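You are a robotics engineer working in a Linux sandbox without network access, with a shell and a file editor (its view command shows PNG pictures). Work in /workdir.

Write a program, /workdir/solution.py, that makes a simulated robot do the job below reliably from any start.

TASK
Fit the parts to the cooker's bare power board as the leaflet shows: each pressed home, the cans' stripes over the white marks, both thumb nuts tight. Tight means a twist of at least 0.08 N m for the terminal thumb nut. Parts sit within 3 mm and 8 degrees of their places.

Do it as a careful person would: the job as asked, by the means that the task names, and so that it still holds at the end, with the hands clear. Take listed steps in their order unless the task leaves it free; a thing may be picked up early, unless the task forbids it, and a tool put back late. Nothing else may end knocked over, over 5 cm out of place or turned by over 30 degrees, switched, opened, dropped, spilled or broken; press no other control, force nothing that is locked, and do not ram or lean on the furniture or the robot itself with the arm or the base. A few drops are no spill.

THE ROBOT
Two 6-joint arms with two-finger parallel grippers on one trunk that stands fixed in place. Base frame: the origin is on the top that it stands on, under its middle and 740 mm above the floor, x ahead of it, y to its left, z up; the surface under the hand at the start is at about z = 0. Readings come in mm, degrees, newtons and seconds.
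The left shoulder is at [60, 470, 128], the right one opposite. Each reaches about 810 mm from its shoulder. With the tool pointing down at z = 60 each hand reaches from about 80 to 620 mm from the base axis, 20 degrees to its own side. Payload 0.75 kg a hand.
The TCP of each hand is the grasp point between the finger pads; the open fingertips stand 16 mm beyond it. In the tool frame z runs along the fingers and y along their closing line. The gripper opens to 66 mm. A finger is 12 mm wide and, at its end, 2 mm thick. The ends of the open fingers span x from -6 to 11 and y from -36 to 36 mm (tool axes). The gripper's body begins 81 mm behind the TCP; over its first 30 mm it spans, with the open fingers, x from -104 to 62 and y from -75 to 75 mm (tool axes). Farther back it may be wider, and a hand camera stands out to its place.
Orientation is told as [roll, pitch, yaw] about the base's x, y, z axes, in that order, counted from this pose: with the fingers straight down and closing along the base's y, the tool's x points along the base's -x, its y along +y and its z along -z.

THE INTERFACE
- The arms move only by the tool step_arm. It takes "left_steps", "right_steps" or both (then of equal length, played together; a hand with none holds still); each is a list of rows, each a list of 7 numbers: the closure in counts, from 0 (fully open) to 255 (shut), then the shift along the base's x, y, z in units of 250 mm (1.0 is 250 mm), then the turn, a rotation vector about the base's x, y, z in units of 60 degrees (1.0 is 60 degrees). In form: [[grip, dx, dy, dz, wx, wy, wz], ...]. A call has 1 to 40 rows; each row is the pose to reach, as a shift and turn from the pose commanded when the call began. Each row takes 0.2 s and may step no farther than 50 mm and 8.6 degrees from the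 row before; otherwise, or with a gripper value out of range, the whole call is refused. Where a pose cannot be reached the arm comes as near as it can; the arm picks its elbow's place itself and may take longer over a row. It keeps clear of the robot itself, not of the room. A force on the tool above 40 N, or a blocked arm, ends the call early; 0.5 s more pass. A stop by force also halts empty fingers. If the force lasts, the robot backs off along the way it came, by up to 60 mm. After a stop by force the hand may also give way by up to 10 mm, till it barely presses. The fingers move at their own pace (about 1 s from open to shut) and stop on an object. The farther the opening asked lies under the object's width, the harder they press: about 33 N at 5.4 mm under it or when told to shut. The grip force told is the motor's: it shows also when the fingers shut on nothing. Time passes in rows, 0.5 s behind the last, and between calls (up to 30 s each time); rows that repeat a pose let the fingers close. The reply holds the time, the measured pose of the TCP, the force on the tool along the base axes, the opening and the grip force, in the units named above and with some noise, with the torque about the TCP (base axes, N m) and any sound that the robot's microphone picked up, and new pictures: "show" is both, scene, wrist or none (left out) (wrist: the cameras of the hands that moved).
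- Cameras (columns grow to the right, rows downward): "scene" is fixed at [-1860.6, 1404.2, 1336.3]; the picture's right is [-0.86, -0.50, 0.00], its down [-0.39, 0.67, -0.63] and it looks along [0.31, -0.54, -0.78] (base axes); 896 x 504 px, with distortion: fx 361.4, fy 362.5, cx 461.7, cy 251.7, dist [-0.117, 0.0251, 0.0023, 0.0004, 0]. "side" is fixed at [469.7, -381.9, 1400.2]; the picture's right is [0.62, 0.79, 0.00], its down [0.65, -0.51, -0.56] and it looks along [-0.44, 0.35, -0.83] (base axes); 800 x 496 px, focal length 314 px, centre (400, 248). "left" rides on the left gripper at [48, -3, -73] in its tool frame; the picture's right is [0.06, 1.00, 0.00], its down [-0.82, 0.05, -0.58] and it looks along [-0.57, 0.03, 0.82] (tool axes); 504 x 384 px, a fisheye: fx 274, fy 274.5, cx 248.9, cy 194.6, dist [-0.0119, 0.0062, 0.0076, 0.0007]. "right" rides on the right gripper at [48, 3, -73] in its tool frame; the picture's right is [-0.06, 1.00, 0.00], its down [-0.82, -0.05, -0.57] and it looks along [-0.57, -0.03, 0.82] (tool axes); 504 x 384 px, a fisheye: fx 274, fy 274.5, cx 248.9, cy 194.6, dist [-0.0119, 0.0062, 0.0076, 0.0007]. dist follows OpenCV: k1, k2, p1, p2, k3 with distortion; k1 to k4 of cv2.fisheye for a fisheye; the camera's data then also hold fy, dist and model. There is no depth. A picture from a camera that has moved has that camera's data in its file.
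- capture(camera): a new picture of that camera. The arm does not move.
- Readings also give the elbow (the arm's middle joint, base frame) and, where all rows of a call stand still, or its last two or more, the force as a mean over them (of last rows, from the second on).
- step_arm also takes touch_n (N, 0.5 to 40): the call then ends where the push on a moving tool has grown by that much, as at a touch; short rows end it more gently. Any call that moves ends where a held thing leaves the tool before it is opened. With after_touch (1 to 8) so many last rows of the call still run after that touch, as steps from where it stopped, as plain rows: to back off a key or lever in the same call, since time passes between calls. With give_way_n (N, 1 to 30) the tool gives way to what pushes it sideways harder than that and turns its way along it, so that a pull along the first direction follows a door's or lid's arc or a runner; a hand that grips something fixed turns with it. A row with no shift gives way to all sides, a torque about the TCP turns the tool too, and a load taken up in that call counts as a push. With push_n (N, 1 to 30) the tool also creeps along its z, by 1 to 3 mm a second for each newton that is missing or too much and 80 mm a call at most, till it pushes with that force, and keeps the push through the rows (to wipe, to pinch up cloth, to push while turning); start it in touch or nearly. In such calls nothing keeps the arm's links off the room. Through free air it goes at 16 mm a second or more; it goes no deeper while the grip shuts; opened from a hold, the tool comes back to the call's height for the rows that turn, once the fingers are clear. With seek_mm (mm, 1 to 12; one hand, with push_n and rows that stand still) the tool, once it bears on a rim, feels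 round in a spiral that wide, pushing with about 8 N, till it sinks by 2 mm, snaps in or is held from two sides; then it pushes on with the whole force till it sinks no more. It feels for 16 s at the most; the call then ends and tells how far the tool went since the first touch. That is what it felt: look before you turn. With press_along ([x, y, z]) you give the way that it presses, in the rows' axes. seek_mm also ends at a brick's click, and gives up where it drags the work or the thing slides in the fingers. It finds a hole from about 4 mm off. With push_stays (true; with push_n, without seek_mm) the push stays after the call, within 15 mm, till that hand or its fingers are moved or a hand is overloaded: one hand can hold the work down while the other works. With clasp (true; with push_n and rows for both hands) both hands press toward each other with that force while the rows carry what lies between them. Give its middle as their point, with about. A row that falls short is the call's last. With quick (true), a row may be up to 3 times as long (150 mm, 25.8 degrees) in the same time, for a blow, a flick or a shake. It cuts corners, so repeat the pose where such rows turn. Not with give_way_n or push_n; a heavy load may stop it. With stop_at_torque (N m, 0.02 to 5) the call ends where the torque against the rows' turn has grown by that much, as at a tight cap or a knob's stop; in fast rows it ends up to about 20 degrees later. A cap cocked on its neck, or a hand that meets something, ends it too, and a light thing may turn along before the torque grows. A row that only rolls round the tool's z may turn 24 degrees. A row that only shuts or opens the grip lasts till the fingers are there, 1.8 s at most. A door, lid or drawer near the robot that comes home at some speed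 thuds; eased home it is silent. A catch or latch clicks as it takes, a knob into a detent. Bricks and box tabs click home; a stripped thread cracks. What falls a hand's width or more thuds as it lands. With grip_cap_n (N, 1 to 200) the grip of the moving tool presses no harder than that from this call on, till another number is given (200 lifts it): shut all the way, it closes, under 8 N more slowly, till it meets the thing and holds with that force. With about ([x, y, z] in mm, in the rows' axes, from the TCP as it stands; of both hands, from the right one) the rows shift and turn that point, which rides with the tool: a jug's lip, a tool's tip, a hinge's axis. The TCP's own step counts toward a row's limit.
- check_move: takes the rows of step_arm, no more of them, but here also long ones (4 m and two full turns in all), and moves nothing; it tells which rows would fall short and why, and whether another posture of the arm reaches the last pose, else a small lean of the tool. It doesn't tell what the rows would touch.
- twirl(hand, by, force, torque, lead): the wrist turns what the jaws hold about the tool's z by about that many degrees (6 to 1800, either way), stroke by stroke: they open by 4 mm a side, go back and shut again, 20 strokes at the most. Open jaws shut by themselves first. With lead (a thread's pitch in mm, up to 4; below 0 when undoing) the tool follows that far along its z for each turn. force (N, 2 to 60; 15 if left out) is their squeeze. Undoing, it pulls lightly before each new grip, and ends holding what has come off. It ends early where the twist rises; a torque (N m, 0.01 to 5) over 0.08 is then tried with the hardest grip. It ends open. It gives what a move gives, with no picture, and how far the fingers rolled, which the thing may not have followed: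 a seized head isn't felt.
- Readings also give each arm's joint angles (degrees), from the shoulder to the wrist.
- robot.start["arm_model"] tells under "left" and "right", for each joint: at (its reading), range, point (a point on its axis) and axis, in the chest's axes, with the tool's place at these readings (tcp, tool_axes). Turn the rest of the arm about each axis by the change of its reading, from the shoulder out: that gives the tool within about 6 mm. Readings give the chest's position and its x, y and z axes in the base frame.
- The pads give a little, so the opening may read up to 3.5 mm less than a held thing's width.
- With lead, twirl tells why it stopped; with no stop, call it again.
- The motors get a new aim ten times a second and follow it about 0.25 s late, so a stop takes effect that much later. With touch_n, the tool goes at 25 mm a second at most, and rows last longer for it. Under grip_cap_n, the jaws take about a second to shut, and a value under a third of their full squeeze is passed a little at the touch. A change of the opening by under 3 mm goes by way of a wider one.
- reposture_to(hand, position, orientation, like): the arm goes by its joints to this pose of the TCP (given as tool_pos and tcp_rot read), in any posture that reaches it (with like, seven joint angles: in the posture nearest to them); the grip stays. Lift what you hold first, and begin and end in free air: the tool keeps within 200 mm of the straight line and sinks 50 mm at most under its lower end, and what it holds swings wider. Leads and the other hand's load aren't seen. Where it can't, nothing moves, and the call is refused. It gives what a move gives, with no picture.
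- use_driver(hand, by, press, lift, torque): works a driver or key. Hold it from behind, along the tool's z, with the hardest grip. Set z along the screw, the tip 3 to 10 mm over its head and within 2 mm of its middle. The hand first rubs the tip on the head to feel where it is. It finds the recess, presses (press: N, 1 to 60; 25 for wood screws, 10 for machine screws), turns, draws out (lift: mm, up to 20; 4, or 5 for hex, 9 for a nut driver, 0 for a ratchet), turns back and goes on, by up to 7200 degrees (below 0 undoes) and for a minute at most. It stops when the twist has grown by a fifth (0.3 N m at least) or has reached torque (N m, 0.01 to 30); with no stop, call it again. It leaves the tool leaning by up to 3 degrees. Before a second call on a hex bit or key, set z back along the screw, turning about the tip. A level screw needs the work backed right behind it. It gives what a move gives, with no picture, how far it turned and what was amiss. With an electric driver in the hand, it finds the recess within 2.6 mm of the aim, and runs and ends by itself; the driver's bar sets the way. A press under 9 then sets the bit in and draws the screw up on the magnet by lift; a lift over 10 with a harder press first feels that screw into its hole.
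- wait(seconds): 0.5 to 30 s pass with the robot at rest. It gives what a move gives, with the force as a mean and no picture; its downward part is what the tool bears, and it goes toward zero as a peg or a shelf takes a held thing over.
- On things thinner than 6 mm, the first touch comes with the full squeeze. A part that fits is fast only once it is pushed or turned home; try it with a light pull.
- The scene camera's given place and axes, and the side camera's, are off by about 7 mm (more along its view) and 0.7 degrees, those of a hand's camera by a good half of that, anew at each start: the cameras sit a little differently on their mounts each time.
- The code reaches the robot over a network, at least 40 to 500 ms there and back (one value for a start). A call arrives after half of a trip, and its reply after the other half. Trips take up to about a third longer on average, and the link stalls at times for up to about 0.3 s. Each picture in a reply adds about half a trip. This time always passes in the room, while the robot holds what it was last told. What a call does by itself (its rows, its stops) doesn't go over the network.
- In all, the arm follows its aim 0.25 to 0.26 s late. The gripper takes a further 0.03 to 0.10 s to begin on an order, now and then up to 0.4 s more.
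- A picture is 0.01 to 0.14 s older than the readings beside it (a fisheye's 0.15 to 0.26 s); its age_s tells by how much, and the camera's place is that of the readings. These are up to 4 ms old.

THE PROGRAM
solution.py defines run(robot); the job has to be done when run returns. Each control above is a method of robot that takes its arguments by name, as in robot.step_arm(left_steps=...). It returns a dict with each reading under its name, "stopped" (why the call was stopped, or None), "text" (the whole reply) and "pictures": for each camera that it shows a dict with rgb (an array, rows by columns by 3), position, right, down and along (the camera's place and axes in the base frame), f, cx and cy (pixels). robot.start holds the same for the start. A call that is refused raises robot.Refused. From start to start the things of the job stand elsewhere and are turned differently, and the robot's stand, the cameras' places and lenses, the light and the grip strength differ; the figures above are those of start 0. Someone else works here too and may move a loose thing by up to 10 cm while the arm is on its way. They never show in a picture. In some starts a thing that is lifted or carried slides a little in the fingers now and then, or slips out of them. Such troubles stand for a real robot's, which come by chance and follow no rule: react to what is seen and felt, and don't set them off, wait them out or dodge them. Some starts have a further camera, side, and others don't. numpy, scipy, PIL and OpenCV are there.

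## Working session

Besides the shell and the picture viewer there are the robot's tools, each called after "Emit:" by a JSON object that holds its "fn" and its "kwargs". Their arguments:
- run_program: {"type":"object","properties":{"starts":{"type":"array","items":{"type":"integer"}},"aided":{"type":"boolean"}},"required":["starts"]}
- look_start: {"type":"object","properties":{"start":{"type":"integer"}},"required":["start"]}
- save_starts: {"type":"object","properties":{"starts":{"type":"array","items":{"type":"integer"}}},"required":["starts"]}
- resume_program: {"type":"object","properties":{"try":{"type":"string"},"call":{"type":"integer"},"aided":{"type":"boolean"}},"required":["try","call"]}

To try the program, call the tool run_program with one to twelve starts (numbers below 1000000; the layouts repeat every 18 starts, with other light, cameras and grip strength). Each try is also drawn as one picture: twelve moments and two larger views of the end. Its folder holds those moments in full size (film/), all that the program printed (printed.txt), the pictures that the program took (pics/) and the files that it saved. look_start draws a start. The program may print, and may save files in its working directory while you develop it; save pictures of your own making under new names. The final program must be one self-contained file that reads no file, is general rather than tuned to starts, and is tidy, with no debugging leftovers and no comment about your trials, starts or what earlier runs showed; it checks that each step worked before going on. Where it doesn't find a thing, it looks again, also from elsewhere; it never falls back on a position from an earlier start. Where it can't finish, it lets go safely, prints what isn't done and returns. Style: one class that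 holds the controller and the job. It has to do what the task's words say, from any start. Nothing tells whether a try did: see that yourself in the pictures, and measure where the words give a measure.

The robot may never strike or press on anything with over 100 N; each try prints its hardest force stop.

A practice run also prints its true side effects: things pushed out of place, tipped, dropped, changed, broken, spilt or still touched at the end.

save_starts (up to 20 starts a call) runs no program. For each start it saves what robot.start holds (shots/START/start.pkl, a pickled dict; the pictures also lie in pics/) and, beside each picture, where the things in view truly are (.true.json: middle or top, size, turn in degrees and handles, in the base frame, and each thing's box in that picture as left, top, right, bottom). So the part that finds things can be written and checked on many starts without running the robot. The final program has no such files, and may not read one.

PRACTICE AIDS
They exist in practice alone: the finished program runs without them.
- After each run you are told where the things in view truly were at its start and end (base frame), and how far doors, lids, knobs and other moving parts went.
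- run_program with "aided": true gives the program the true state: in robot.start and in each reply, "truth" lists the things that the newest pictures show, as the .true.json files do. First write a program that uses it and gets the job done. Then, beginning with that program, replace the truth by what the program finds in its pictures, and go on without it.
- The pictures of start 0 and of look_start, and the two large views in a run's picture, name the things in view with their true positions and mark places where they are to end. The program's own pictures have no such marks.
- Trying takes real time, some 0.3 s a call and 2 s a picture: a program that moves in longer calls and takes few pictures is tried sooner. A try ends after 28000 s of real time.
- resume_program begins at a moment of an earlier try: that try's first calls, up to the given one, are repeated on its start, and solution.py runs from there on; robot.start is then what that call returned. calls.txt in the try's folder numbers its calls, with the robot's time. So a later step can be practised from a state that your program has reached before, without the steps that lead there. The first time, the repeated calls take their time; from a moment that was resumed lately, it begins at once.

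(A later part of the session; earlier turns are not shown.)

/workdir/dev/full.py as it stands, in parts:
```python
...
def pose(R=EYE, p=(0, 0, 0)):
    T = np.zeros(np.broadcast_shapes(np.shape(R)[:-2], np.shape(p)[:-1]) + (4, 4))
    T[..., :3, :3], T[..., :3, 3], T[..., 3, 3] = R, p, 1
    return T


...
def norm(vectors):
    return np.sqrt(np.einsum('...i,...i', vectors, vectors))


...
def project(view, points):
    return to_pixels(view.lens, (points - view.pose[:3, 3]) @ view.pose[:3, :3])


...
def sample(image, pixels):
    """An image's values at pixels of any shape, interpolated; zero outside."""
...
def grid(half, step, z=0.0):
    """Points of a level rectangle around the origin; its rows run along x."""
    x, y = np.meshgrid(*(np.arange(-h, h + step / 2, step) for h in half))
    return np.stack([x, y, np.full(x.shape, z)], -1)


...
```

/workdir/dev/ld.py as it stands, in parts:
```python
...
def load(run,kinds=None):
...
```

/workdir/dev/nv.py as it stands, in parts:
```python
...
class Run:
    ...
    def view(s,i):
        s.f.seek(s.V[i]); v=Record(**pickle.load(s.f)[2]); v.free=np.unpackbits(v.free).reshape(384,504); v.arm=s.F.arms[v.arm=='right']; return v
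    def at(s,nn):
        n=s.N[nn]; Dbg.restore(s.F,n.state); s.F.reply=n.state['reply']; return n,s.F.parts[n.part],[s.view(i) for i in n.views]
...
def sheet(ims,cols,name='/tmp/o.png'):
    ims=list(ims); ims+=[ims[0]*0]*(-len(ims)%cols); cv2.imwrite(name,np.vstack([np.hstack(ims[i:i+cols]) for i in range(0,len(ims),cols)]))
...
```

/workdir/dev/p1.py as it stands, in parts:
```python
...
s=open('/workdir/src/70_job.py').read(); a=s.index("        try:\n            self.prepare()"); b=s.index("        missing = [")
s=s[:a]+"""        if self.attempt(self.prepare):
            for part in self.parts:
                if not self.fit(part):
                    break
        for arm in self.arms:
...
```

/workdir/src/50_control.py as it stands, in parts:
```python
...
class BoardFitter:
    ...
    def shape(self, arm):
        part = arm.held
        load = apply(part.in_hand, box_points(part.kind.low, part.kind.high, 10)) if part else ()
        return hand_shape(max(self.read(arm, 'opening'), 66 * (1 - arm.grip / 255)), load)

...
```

View /workdir/runs/028_start81/film.png

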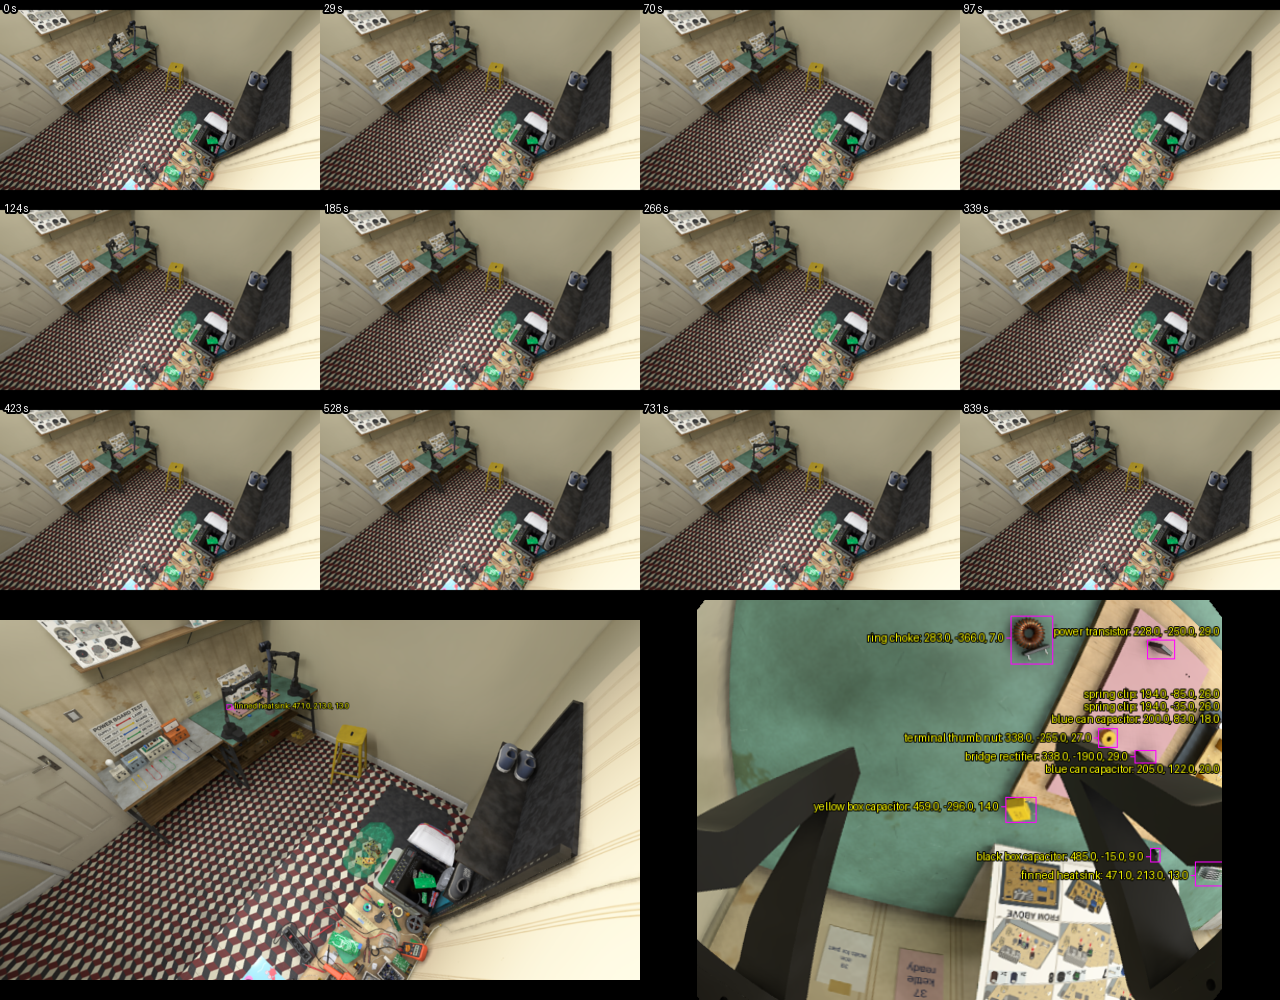

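```bash
cd /workdir/dev; grep -n "def plan_view" -A22 ../src/35_parts.py; cat > t2.py <<'E'
from nv import *
ims=[]
for n in ('28:81','28:83','28:85','28:86','28:87','28:88'):
    R=Run(n); F=R.F
    nn=min(R.N); R.at(nn); V=[R.view(i) for i in R.survey]
    P=grid((420,600),3)+(226,0,0)
    best=np.zeros(P.shape[:2])+1e9; im=np.zeros(P.shape[:2]+(3,),np.uint8)
    for v in V:
        px=project(v,P); s=sample(np.dstack([v.rgb[...,::-1],v.free]),px); d=norm(P-v.pose[:3,3]); d[s[...,3]==0]=1e9
        im[d<best]=s[d<best][:,:3]; best=np.minimum(best,d)
    print(P.shape,P[0,0],P[-1,0],P[0,-1], F.board[:3,3])
    for x in (-100,-50,0): im[abs(P[...,0]-x)<1.6]=(0,0,255)
    ims.append(im)
sheet(ims,3)
E
timeout 250 python3 t2.py
```

```text
273:def plan_view(views, points, scenery):
274-    """For each paint, how much it stands out at some points in the views, the steep views counting most."""
275-    total, weights = np.zeros((len(PAINTS),) + points.shape[:-1], np.float32), 0.02
276-    for view in views:
277-        centre = on_level(view, view.lens.centre * (1, 0.8), BOARD_Z + 5)
278-        patch = patch_of(view, centre, 1.2 * norm(centre - view.pose[:3, 3]), scenery, 2)
279-        sight = unit(points - patch.eye)
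280-        ahead = sight @ patch.axes[:, Z] > 0.4
281-        pixels = np.where(ahead[..., None], on_patch(patch, points), 0)
282-        weight = sample(patch.free, pixels) * sight[..., Z] ** 6
283-        total += weight * np.array([sample(np.maximum(evidence, 0), pixels) for evidence in patch.evidence])
284-        weights += weight
285-    return total / weights
286-
287-
288-def best_views(views, spot, count):
289-    """The views that show a spot best."""
290-    def merit(view):
291-        around = spot + grid((12, 12), 6)
292-        return sample(view.free, project(view, around)).mean() ** 2 / norm(view.pose[:3, 3] - spot)
293-    return [view for view in sorted(views, key=merit, reverse=True)[:count] if merit(view) > 0.0005]
294-
295-
(401, 281, 3) [-194. -600.    0.] [-194.  600.    0.] [ 646. -600.    0.] [308.4 -14.3  -0.5]
(401, 281, 3) [-194. -600.    0.] [-194.  600.    0.] [ 646. -600.    0.] [262.7 -17.5  -0. ]
(401, 281, 3) [-194. -600.    0.] [-194.  600.    0.] [ 646. -600.    0.] [214.2 -67.2   0.7]
(401, 281, 3) [-194. -600.    0.] [-194.  600.    0.] [ 646. -600.    0.] [225.6 -12.7   0.2]
(401, 281, 3) [-194. -600.    0.] [-194.  600.    0.] [ 646. -600.    0.] [262.4 -17.6  -0.2]
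(401, 281, 3) [-194. -600.    0.] [-194.  600.    0.] [ 646. -600.    0.] [307.6  32.2  -0.2]
```

View /tmp/o.png

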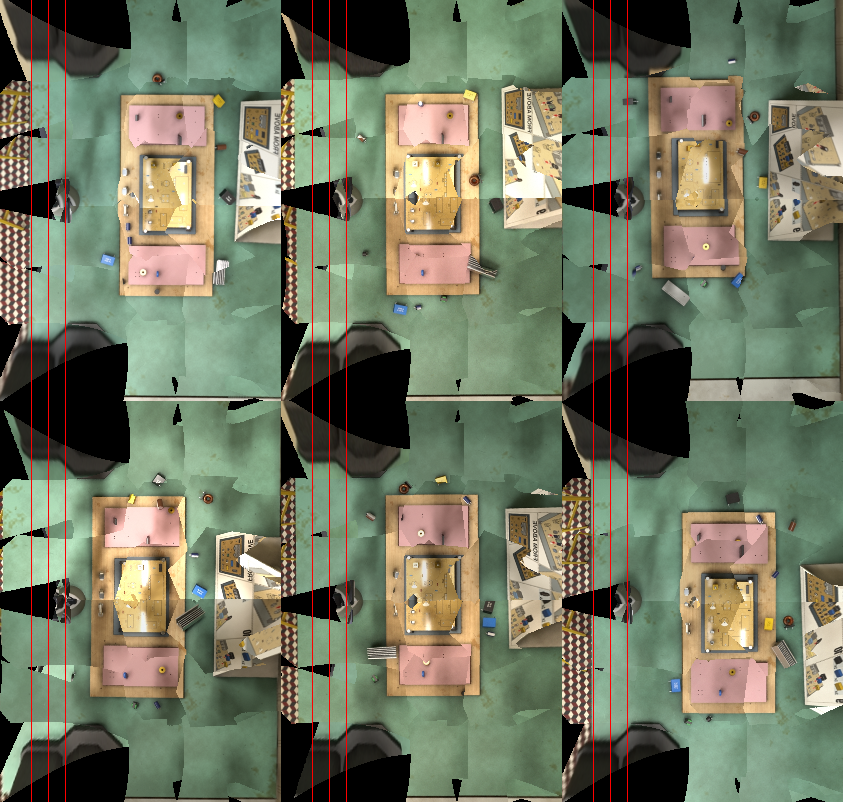

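```bash
cd /workdir/dev; sed -n '/^FOREARM\|^UPPER\|^LIMITS/,$p' ../src/10_geometry.py | head -110; cat ../src/58_plan.py; python3 - <<'E'
import pickle
s=pickle.load(open('/workdir/shots/0/start.pkl','rb'))
m=s['arm_model']['left']
print(m if not isinstance(m,dict) else {k:(v if k!='joints' else [j['range'] for j in v]) for k,v in m.items()})
E
```

```text
UPPER_ARM, FOREARM, HAND = np.array([59.55, 0, 300]), 300.0, 199.7
WRIST_TO_TOOL = turn(Y, 90)
JOINT_MIN = np.array([-170, -99, 33, -170, 14, -169])
JOINT_MAX = np.array([170, 65, 172, 170, 121, 169])


def links(arm, q):
    """Poses of the six links, each at its joint, and of the tool."""
    q = np.moveaxis(q * arm.sense, -1, 0)
    waist = turn(Z, q[0])
    upper = waist @ turn(Y, q[1])
    fore = upper @ turn(Y, q[2] - 90)
    rolled = fore @ turn(X, q[3])
    bent = rolled @ turn(Y, q[4])
    hand = bent @ turn(X, q[5])
    elbow = arm.shoulder + upper @ UPPER_ARM
    wrist = elbow + fore[..., X] * FOREARM
    return [pose(waist, arm.shoulder), pose(upper, arm.shoulder), pose(fore, elbow),
            pose(rolled, wrist), pose(bent, wrist), pose(hand, wrist),
            pose(hand @ WRIST_TO_TOOL, wrist + hand[..., X] * HAND)]


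def forward(arm, q):
    return links(arm, q)[-1]


def backward(arm, T):
    """Joint angles for tool poses, the elbow up and the wrist not flipped; NaN where the arm is too short."""
    wrist = T[..., :3, 3] - T[..., :3, Z] * HAND - arm.shoulder
    upper, span = norm(UPPER_ARM), norm(wrist)
    span = np.where((span > 100) & (span < upper + FOREARM - 2), span, np.nan)
    rise = np.degrees(np.arcsin(wrist[..., Z] / span))
    lift = np.degrees(np.arccos((upper ** 2 + span ** 2 - FOREARM ** 2) / (2 * upper * span)))
    dip = np.degrees(np.arccos((FOREARM ** 2 + span ** 2 - upper ** 2) / (2 * FOREARM * span))) - rise
    q0 = bearing(wrist)
    q1 = 90 - rise - lift - np.degrees(np.arctan2(UPPER_ARM[X], UPPER_ARM[Z]))
    M = (turn(Z, q0) @ turn(Y, dip)).swapaxes(-1, -2) @ T[..., :3, :3] @ WRIST_TO_TOOL.T
    q3 = np.degrees(np.arctan2(M[..., 1, 0], -M[..., 2, 0]))
    q4 = np.degrees(np.arccos(np.clip(M[..., 0, 0], -1, 1)))
    q5 = np.degrees(np.arctan2(M[..., 0, 1], M[..., 0, 2]))
    return np.stack([q0, q1, dip + 90 - q1, q3, q4, q5], -1) * arm.sense


def within_limits(q, margin=0):
    """Whether the joints are in their ranges, and the elbow does not stick out over the bench's end."""
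    overhang = -np.sin(np.radians(q[..., 0])) * np.sin(np.radians(q[..., 1])) * UPPER_ARM[Z]
    return ((q > JOINT_MIN + margin) & (q < JOINT_MAX - margin)).all(-1) & (overhang < 115 - margin)


def jacobian(arm, q, point):
    """Motion of a point of the hand (mm; rows 0 to 2) and its turn for a degree of each joint."""
    frames = links(arm, q)[:6]
    axes = np.array([T[:3, axis] for T, axis in zip(frames, (Z, Y, Y, X, Y, X))]) * arm.sense[:, None]
    levers = point - np.array([T[:3, 3] for T in frames])
    return np.vstack([np.radians(np.cross(axes, levers)).T, axes.T])


def weight_torques(arm, q):
    """Rough torques (N m) of the arm's own weight about its joints."""
    frames = links(arm, q)
    masses = ((1, 0.79, UPPER_ARM * 0.7), (2, 0.74, (186, 0, 0)), (4, 0.12, (47, 0, 0)), (5, 0.85, (105, 0, 18)))
    torques = np.zeros(np.shape(q))
    for link, mass, centre in masses:
        centre = apply(frames[link], [centre])[..., 0, :]
        for joint, axis in enumerate((Z, Y, Y, X, Y, X)[:link + 1]):
            a, lever = frames[joint][..., :3, axis], centre - frames[joint][..., :3, 3]
            torques[..., joint] += 0.00981 * mass * (a[..., Y] * lever[..., X] - a[..., X] * lever[..., Y])
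    return torques * arm.sense


# -------------------------------------------------------------------- lenses

def distortion(lens, angle):
    k, a = lens.dist, angle * angle
    return 1 + a * (k[0] + a * (k[1] + a * (k[2] + a * k[3])))


def to_pixels(lens, points):
    """Pixels of points that are given in a fisheye camera's frame."""
    radius = np.hypot(points[..., X], points[..., Y]) + 1e-9
    angle = np.arctan2(radius, points[..., Z])
    return points[..., :2] * (angle * distortion(lens, angle) / radius)[..., None] * lens.focal + lens.centre


def to_rays(lens, pixels):
    plane = (np.asarray(pixels) - lens.centre) / lens.focal
    angle = radius = norm(plane) + 1e-9
    for _ in range(5):
        angle = radius / distortion(lens, angle)
    return np.concatenate([plane * (np.sin(angle) / radius)[..., None], np.cos(angle)[..., None]], -1)


def project(view, points):
    return to_pixels(view.lens, (points - view.pose[:3, 3]) @ view.pose[:3, :3])


def on_level(view, pixels, z):
    """Where the rays of pixels meet the level z."""
    rays = to_rays(view.lens, pixels) @ view.pose[:3, :3].T
    return view.pose[:3, 3] + rays * (z - view.pose[Z, 3]) / np.minimum(rays[..., Z:], -0.05)


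def sample(image, pixels):
    """An image's values at pixels of any shape, interpolated; zero outside."""
    flat = pixels.reshape(-1, 2).astype(np.float32)
    count = len(flat)
    flat = np.concatenate([flat, np.zeros((512 - count % 512, 2), np.float32)]).reshape(-1, 512, 2)
    values = cv2.remap(image, flat, None, cv2.INTER_LINEAR)
    return values.reshape((-1,) + image.shape[2:])[:count].reshape(pixels.shape[:-1] + image.shape[2:])

    # ---- planning

    def nearer_foam(self, point):
        return min(apply(self.plank, [(x, 0, FOAM_Z) for x in FOAM_X]), key=lambda middle: norm(middle - point))

    def wedged(self, part):
        """Whether a part's pins stand in the foam where no holes are made for them."""
        kind = part.kind
        pins = apply(part.pose, [(x, y, -PIN / 2) for x, y in kind.pins or [(0, 0)]])
        rests = norm(apply(self.plank, np.reshape(kind.rests, (-1, 3))) - middle_of(kind, part.pose))
        return bool(kind.pins) and in_foam(part.pose) and (rests > 12).all() and distances(pins, plank_blocks(self.plank)[1:3]).min() < 3

    def room_to_pick(self, part, tools, openings):
        """The room for the hand at a part; where the part seems to be sunk in its ground, the ground lies that much lower."""
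        points = apply(part.pose, part.kind.points[part.kind.points[:, Z] >= 0])
        sunk = min(-distances(points, self.scenery(*self.parts)).min(), (self.ground(points) - points)[:, Z].max())
        return room_to_grip(shift(z=max(sunk, 0)) @ tools, openings, self.scenery(part))

    def cramped(self, part, grasp):
        return self.room_to_pick(part, part.pose @ grasp.pose[None], np.array([grasp.width + 5]))[0] < 0

    def room_to_fit(self, part, tools, openings):
        """The room for the hand at a part's place; at a clip's, a finger reaches between the fins of the heat sink."""
        return room_to_grip(tools, openings, self.scenery(*(self.parts if part.kind.name == 'clip' else [part])))

    def pick_costs(self, arm, part, grasps):
        """The cost of picking a part up where it lies with each grasp."""
        tools = part.pose @ grasps.pose
        costs = np.where(tilt_of(tools) < 65, posture_costs(arm, tools, 35) + (tilt_of(tools) / 30) ** 2, np.inf)
        fit = np.isfinite(costs)
        costs[fit] += 3 * tightness(self.room_to_pick(part, tools[fit], grasps.width[fit] + 5), -4, 2.5)
        costs += grasps.cost + norm(apply(grasps.pose, [PAD])[:, 0] - part.kind.middle) / 12
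        if part.stuck:
            # For leverage: a low grip, far from the foam, that closes along the plank or, the next time, across it.
            pads = apply(tools, [PAD])[:, 0] - self.nearer_foam(part.pose[:3, 3])
            along = tools[:, :3, Y] @ self.plank[:3, len(part.failures) % 2]
            leverage = 2 * norm(pads[:, :2]) - 4 * pads[:, Z] - tilt_of(tools) + 100 * part.kind.round * along ** 2
            return costs + leverage.max() - leverage + abs(backward(arm, tools)[:, 5]) / 8
        for failed in part.failures:
            costs += 5 * ((grasps.pose[:, :3, :3] * failed[:3, :3]).sum((1, 2)) > 2.8)
            costs += 5 * (norm(apply(grasps.pose - failed, [PAD])[:, 0]) < 3)
        return costs

    def places(self, part):
        """All poses in which a part is rightly fitted."""
        step = 30 if part.kind.name == 'nut' else 180 if part.kind.either_way else 360
        return self.board @ part.place @ pose(turn(Z, np.arange(0, 360, step)))

    def fitting_costs(self, arm, part, grasps):
        """For each of a part's places, the cost of fitting it there with each grasp."""
        kind = part.kind
        places = self.places(part)
        tools = (places[:, None] @ grasps.pose).reshape(-1, 4, 4)
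        costs = np.where(tilt_of(tools) < 65, posture_costs(arm, tools, 30) + (tilt_of(tools) / 18) ** 2.6, np.inf)
        fit, widths = np.isfinite(costs), np.tile(grasps.width, len(places))
        costs[fit] += tightness(self.room_to_fit(part, tools[fit], widths[fit] + 3), -1.5, 2.5)
        camera_outside = np.maximum(tools[:, :2, X] @ (places[0] - self.board)[:2, 3], 0)
        pads = apply(grasps.pose, [PAD])[:, 0]
        may_topple = (grasps.pose[:, :2, Y] @ unit(np.ptp(kind.pins or [(0.0, 0.0)], axis=0))) ** 2
        pinches_legs = (kind.name == 'clip') & ((abs(grasps.pose[:, Y, Y]) < 0.9) | (pads[:, Z] < 10.5))
        hides_stripe = kind.striped * np.clip(grasps.pose[:, X, X] + 0.7, 0, 0.7)
        return ((costs + camera_outside / 60).reshape(len(places), -1) + np.where(pinches_legs, np.inf, 3 * may_topple)
                + 25 * hides_stripe + norm(pads[:, :2]) / 3 + abs(pads[:, Z] - 0.7 * kind.high[Z]) / 20)

    def plan(self, part, holds):
        """The cheapest chain of arms and grasps from one of the holds (arm, grasps) to the part's place."""
        grasps, chains = grasps_of(part.kind), []
        finals = {arm.name: self.fitting_costs(arm, part, grasps).min(0) for arm in self.arms}
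        for passes, (arm, firsts) in product(range(3), holds):
            if not len(firsts) or chains and chains[0].cost < firsts.cost.min() + passes * HAND_OVER_COST:
                continue
            arms = [arm, self.other(arm), arm][:passes + 1]
            if passes == 0:
                stages, costs = [firsts], firsts.cost + self.fitting_costs(arm, part, firsts).min(0)
            else:
                count = 90 if passes == 1 else 30
                stages = [cheapest(firsts, firsts.cost, count), cheapest(grasps, finals[arms[-1].name], count)]
                stages[1:1] = [grasps[grasps.square]] * (passes - 1)
                costs = stages[0].cost
                for givers, takers in zip(stages, stages[1:]):
                    costs = costs[..., None] + hand_over_costs(givers, takers) + takers.cost
            for _ in range(6 if costs.size else 0):
                best = np.unravel_index(costs.argmin(), costs.shape)
                chain = Record(cost=costs[best], arms=arms, grasps=[stage[i] for stage, i in zip(stages, best)])
                if np.isfinite(chain.cost) and all(len(self.meetings(giver, inverse(a.pose) @ b.pose))
                                                   for giver, a, b in zip(arms, chain.grasps, chain.grasps[1:])):
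                    chains = sorted(chains + [chain], key=lambda chain: chain.cost)
                    break
                costs[best] = np.inf
        return chains[0] if chains else None

    def meetings(self, giver, between):
        """Poses of a tool, the best first, at which the other tool can take the given pose in its frame."""
        taker, tools = self.other(giver), MEETINGS[MEETINGS[:, Z, Z] < 0.3]
        for arm, offset in ((giver, np.eye(4)), (taker, between), (giver, shift(z=-40)), (taker, between @ shift(z=-60))):
            tools = tools[within_limits(backward(arm, tools @ offset), 10)]
        postures, costs = [backward(giver, tools), backward(taker, tools @ between)], 0
        for arm, q in zip((giver, taker), postures):
            along = forward(arm, q)[:, :3, Z]
            costs += (q[:, 3] / 50) ** 2 + (q[:, 5] / 150) ** 4 + ((q[:, 4] - 60) / 45) ** 2 + np.maximum(q[:, 2] - 120, 0) / 15
            costs += 4 * np.maximum(along[:, Y] * arm.side, 0) + 3 * np.maximum(along[:, Z], 0)
        costs += (tools @ between @ taker.mount)[:, Z, Z]
        forearms = [apply(links(arm, q)[2], np.outer((0, 100, 200, 300), EYE[X])) for arm, q in zip((giver, taker), postures)]
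        apart = norm(forearms[0][:, None] - forearms[1][:, :, None]).min((1, 2)) > 170
        tools, blocks = tools[apart][np.argsort(costs[apart])[:40]], self.scenery()
        room = clearance(np.array([tools, tools @ between, tools @ between @ shift(z=-60)]), hand_shape(66), blocks)
        return tools[room.min(0) > 20]

{'at': [52.61, 21.35, 0.0, 60.5, 0.04, 98.99, 52.53], 'range': [[-175.0, 175.0], [-104.0, 70.0], [0.0, 0.0], [2.0, 178.0], [-175.0, 175.0], [-105.0, 126.0], [-175.0, 175.0]], 'point': [[60.0, 470.0, -48.0], [60.0, 470.0, 0.0], [60.0, 470.0, 0.0], [160.0, 339.1, 257.8], [280.2, 181.8, 286.1], [340.3, 103.2, 300.3], [339.3, 104.3, 195.6]], 'axis': [[0.0, 0.0, -1.0], [0.7946, 0.6072, 0.0], [0.0, 0.0, 0.0], [0.7946, 0.6072, 0.0], [-0.601, 0.7865, -0.1418], [0.7946, 0.6071, -0.0008], [0.0094, -0.0111, 0.9999]], 'slides': [False, False, False, False, False, False, False], 'tcp': [338.5, 105.4, 100.6], 'tool_axes': [[-1.0, 0.0008, 0.0087], [0.0009, 0.9999, 0.0111], [-0.0087, 0.0111, -0.9999]]}
```

```bash
cd /workdir/dev; cat ../src/25_hand.py
```

```text
# ------------------------------------------------- the hand and its obstacles

# Cross-sections of a finger in the tool's frame: z, x from and to, and y from and to, counted from its pad.
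FINGER = np.array([(16, -1.5, 8.5, 0, 1.5), (11, -4, 10, 0, 4), (5, -7, 11.5, 0.5, 7.5), (-2, -10.5, 13, 1, 11),
                   (-10, -14, 16, 2, 15), (-20, -18, 19, 3, 20), (-32, -22, 23, 4, 24), (-45, -27, 30, 5, 26),
                   (-58, -25, 25, 5, 26), (-75, -24, 24, 3, 28)])
PAD, TIP = np.array([(3.5, 0, 12.5), (3.5, 0, 16)])
# The hand's body as boxes, each from its lowest to its highest corner.
HAND_BODY = [((-38, -75, -115), (35, 75, -78)), ((-104, -28, -160), (-38, 28, -90)),
             ((32, -18, -100), (62, 18, -66)), ((-35, -35, -230), (35, 35, -115))]
FAR = 30.0


def box_points(low, high, spacing):
    """Points all over the surface of a box."""
    axes = [np.linspace(a, b, int(np.ceil((b - a) / spacing)) + 1) for a, b in zip(low, high)]
    points = np.stack(np.meshgrid(*axes), -1).reshape(-1, 3)
    return points[((points == low) | (points == high)).any(1)]


BODY_POINTS = np.vstack([box_points(low, high, 26) for low, high in HAND_BODY])


def finger_points(opening):
    """Points on the fingers, by finger and cross-section."""
    return np.array([[[(x, side * (opening / 2 + y), z) for x in np.linspace(x0, x1, 4) for y in ys]
                      for z, x0, x1, *ys in FINGER] for side in (-1, 1)])


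def hand_shape(opening, load=()):
    """Points on the hand and on what it holds, with the room that each point needs."""
    points = np.vstack([BODY_POINTS, finger_points(opening).reshape(-1, 3), np.reshape(load, (-1, 3))])
    return Record(points=points, room=np.clip(-points[:, Z] / 20, 0, 4))


def free_pixels(view, opening):
    """Which pixels of a hand's picture are not hidden by its own fingers."""
    free = np.zeros(view.rgb.shape[:2], np.uint8)
    cv2.circle(free, view.lens.centre.astype(int).tolist(), 292, 1, -1)
    for finger in to_pixels(view.lens, apply(inverse(view.mount), finger_points(opening))):
        for pair in zip(finger, finger[1:]):
            cv2.fillConvexPoly(free, cv2.convexHull(np.vstack(pair).round().astype(np.int32)), 0)
    return cv2.erode(free, np.ones((7, 7)), borderValue=0)


def block(frame, low, high, *paints):
    """A box between two corners in a frame, and the paints that it may show; any, if none is named."""
    points = box_points(low, high, 150)
    corners = apply(frame, points)
    return Record(into=inverse(frame @ pose(EYE, np.add(low, high) / 2)), half=np.subtract(high, low) / 2,
                  low=corners.min(0), high=corners.max(0), corners=corners, top=corners[points[:, Z] == high[Z]],
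                  paints=sum(1 << PAINT[name] for name in set(paints or PAINTS)))


def box_distance(offsets, half):
    outside = abs(offsets) - half
    return norm(np.maximum(outside, 0)) + np.minimum(outside.max(-1), 0)


def distances(points, blocks):
    """From each point to the nearest obstacle, up to FAR; negative inside one."""
    flat = points.reshape(-1, 3)
    order = np.argsort(flat[:, Z])
    x, y, z = flat[order].T.copy()
    nearest = np.full(len(flat), FAR)
    lows, highs = np.reshape([(b.low, b.high) for b in blocks], (-1, 2, 3)).swapaxes(0, 1)
    close = ((lows - FAR < flat.max(0, initial=-1e9)) & (highs + FAR > flat.min(0, initial=1e9))).all(1)
    for b in compress(blocks, close):
        end = np.searchsorted(z, b.high[Z] + FAR)
        near = order[:end][(x[:end] > b.low[X] - FAR) & (x[:end] < b.high[X] + FAR)
                           & (y[:end] > b.low[Y] - FAR) & (y[:end] < b.high[Y] + FAR)]
        nearest[near] = np.minimum(nearest[near], box_distance(apply(b.into, flat[near]), b.half))
    return nearest.reshape(points.shape[:-1])


def clearance(tools, shape, blocks):
    """The room that the hand has at each of some tool poses."""
    return (distances(apply(tools, shape.points), blocks) - shape.room).min(-1)


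def hand_blocks(tool, opening):
    fingers = finger_points(opening)
    pieces = np.concatenate([fingers[:, 1:], fingers[:, :-1]], 2).reshape(-1, 2 * fingers.shape[2], 3)
    return [block(tool, low, high) for low, high in HAND_BODY + list(zip(pieces.min(1), pieces.max(1)))]


def back_blocks(plank, leaflet, half_width):
    """The wall behind the bench and the leaflet that leans before it."""
    return [block(plank, (-750, 370, 0), (750, 520, 750)), block(leaflet, (-half_width, 60, 0), (half_width, 195, 60)),
            block(leaflet @ pose(turn(X, 54)), (-half_width, 0, -1), (half_width, 330, 0)),
            block(leaflet @ pose(turn(X, 54)), (-half_width, 60, -80), (half_width, 330, 0))]


def plank_blocks(plank):
    blocks = [block(plank, (-300, -145, 0), (300, 135, PLANK_Z), 'wood')]
    blocks += [block(plank, (x - 61, -110, 10), (x + 61, 110, FOAM_Z), 'foam') for x in FOAM_X]
    blocks += [block(plank, (x - 10, y - 4, 10), (x + 10, y + 4, 32), 'wood', 'white') for x, y in STANDS]
    return blocks + [block(plank, (x - 3, y - 6, 10), (x + 3, y + 6, 25), 'wood', 'metal') for x, y in FUSE_RESTS]


def board_blocks(board):
    blocks = [block(board, (-118, -83, 10), (118, 83, 18), 'slate', 'black')]
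    blocks += [block(board, (-105, -70, 16), (105, 70, BOARD_Z), 'board', 'yellow', 'brass', 'white')]
    blocks += [block(board, (x - 6, y - 7, 16), (x + 6, y + 7, 45)) for x in (-106, 106) for y in (-63, 63)]
    blocks += [block(board, (x - 6.5, y - 6.5, 40), (x + 6.5, y + 6.5, POST_Z)) for x, y in POSTS]
    blocks += [block(board, (x - 2.5, y - 2.5, 50), (x + 2.5, y + 2.5, STUD_Z)) for x, y in POSTS]
    return blocks + [block(board, (x - 3, y - 5, 40), (x + 3, y + 5, 55)) for x, y in FUSE_CLIPS]
```

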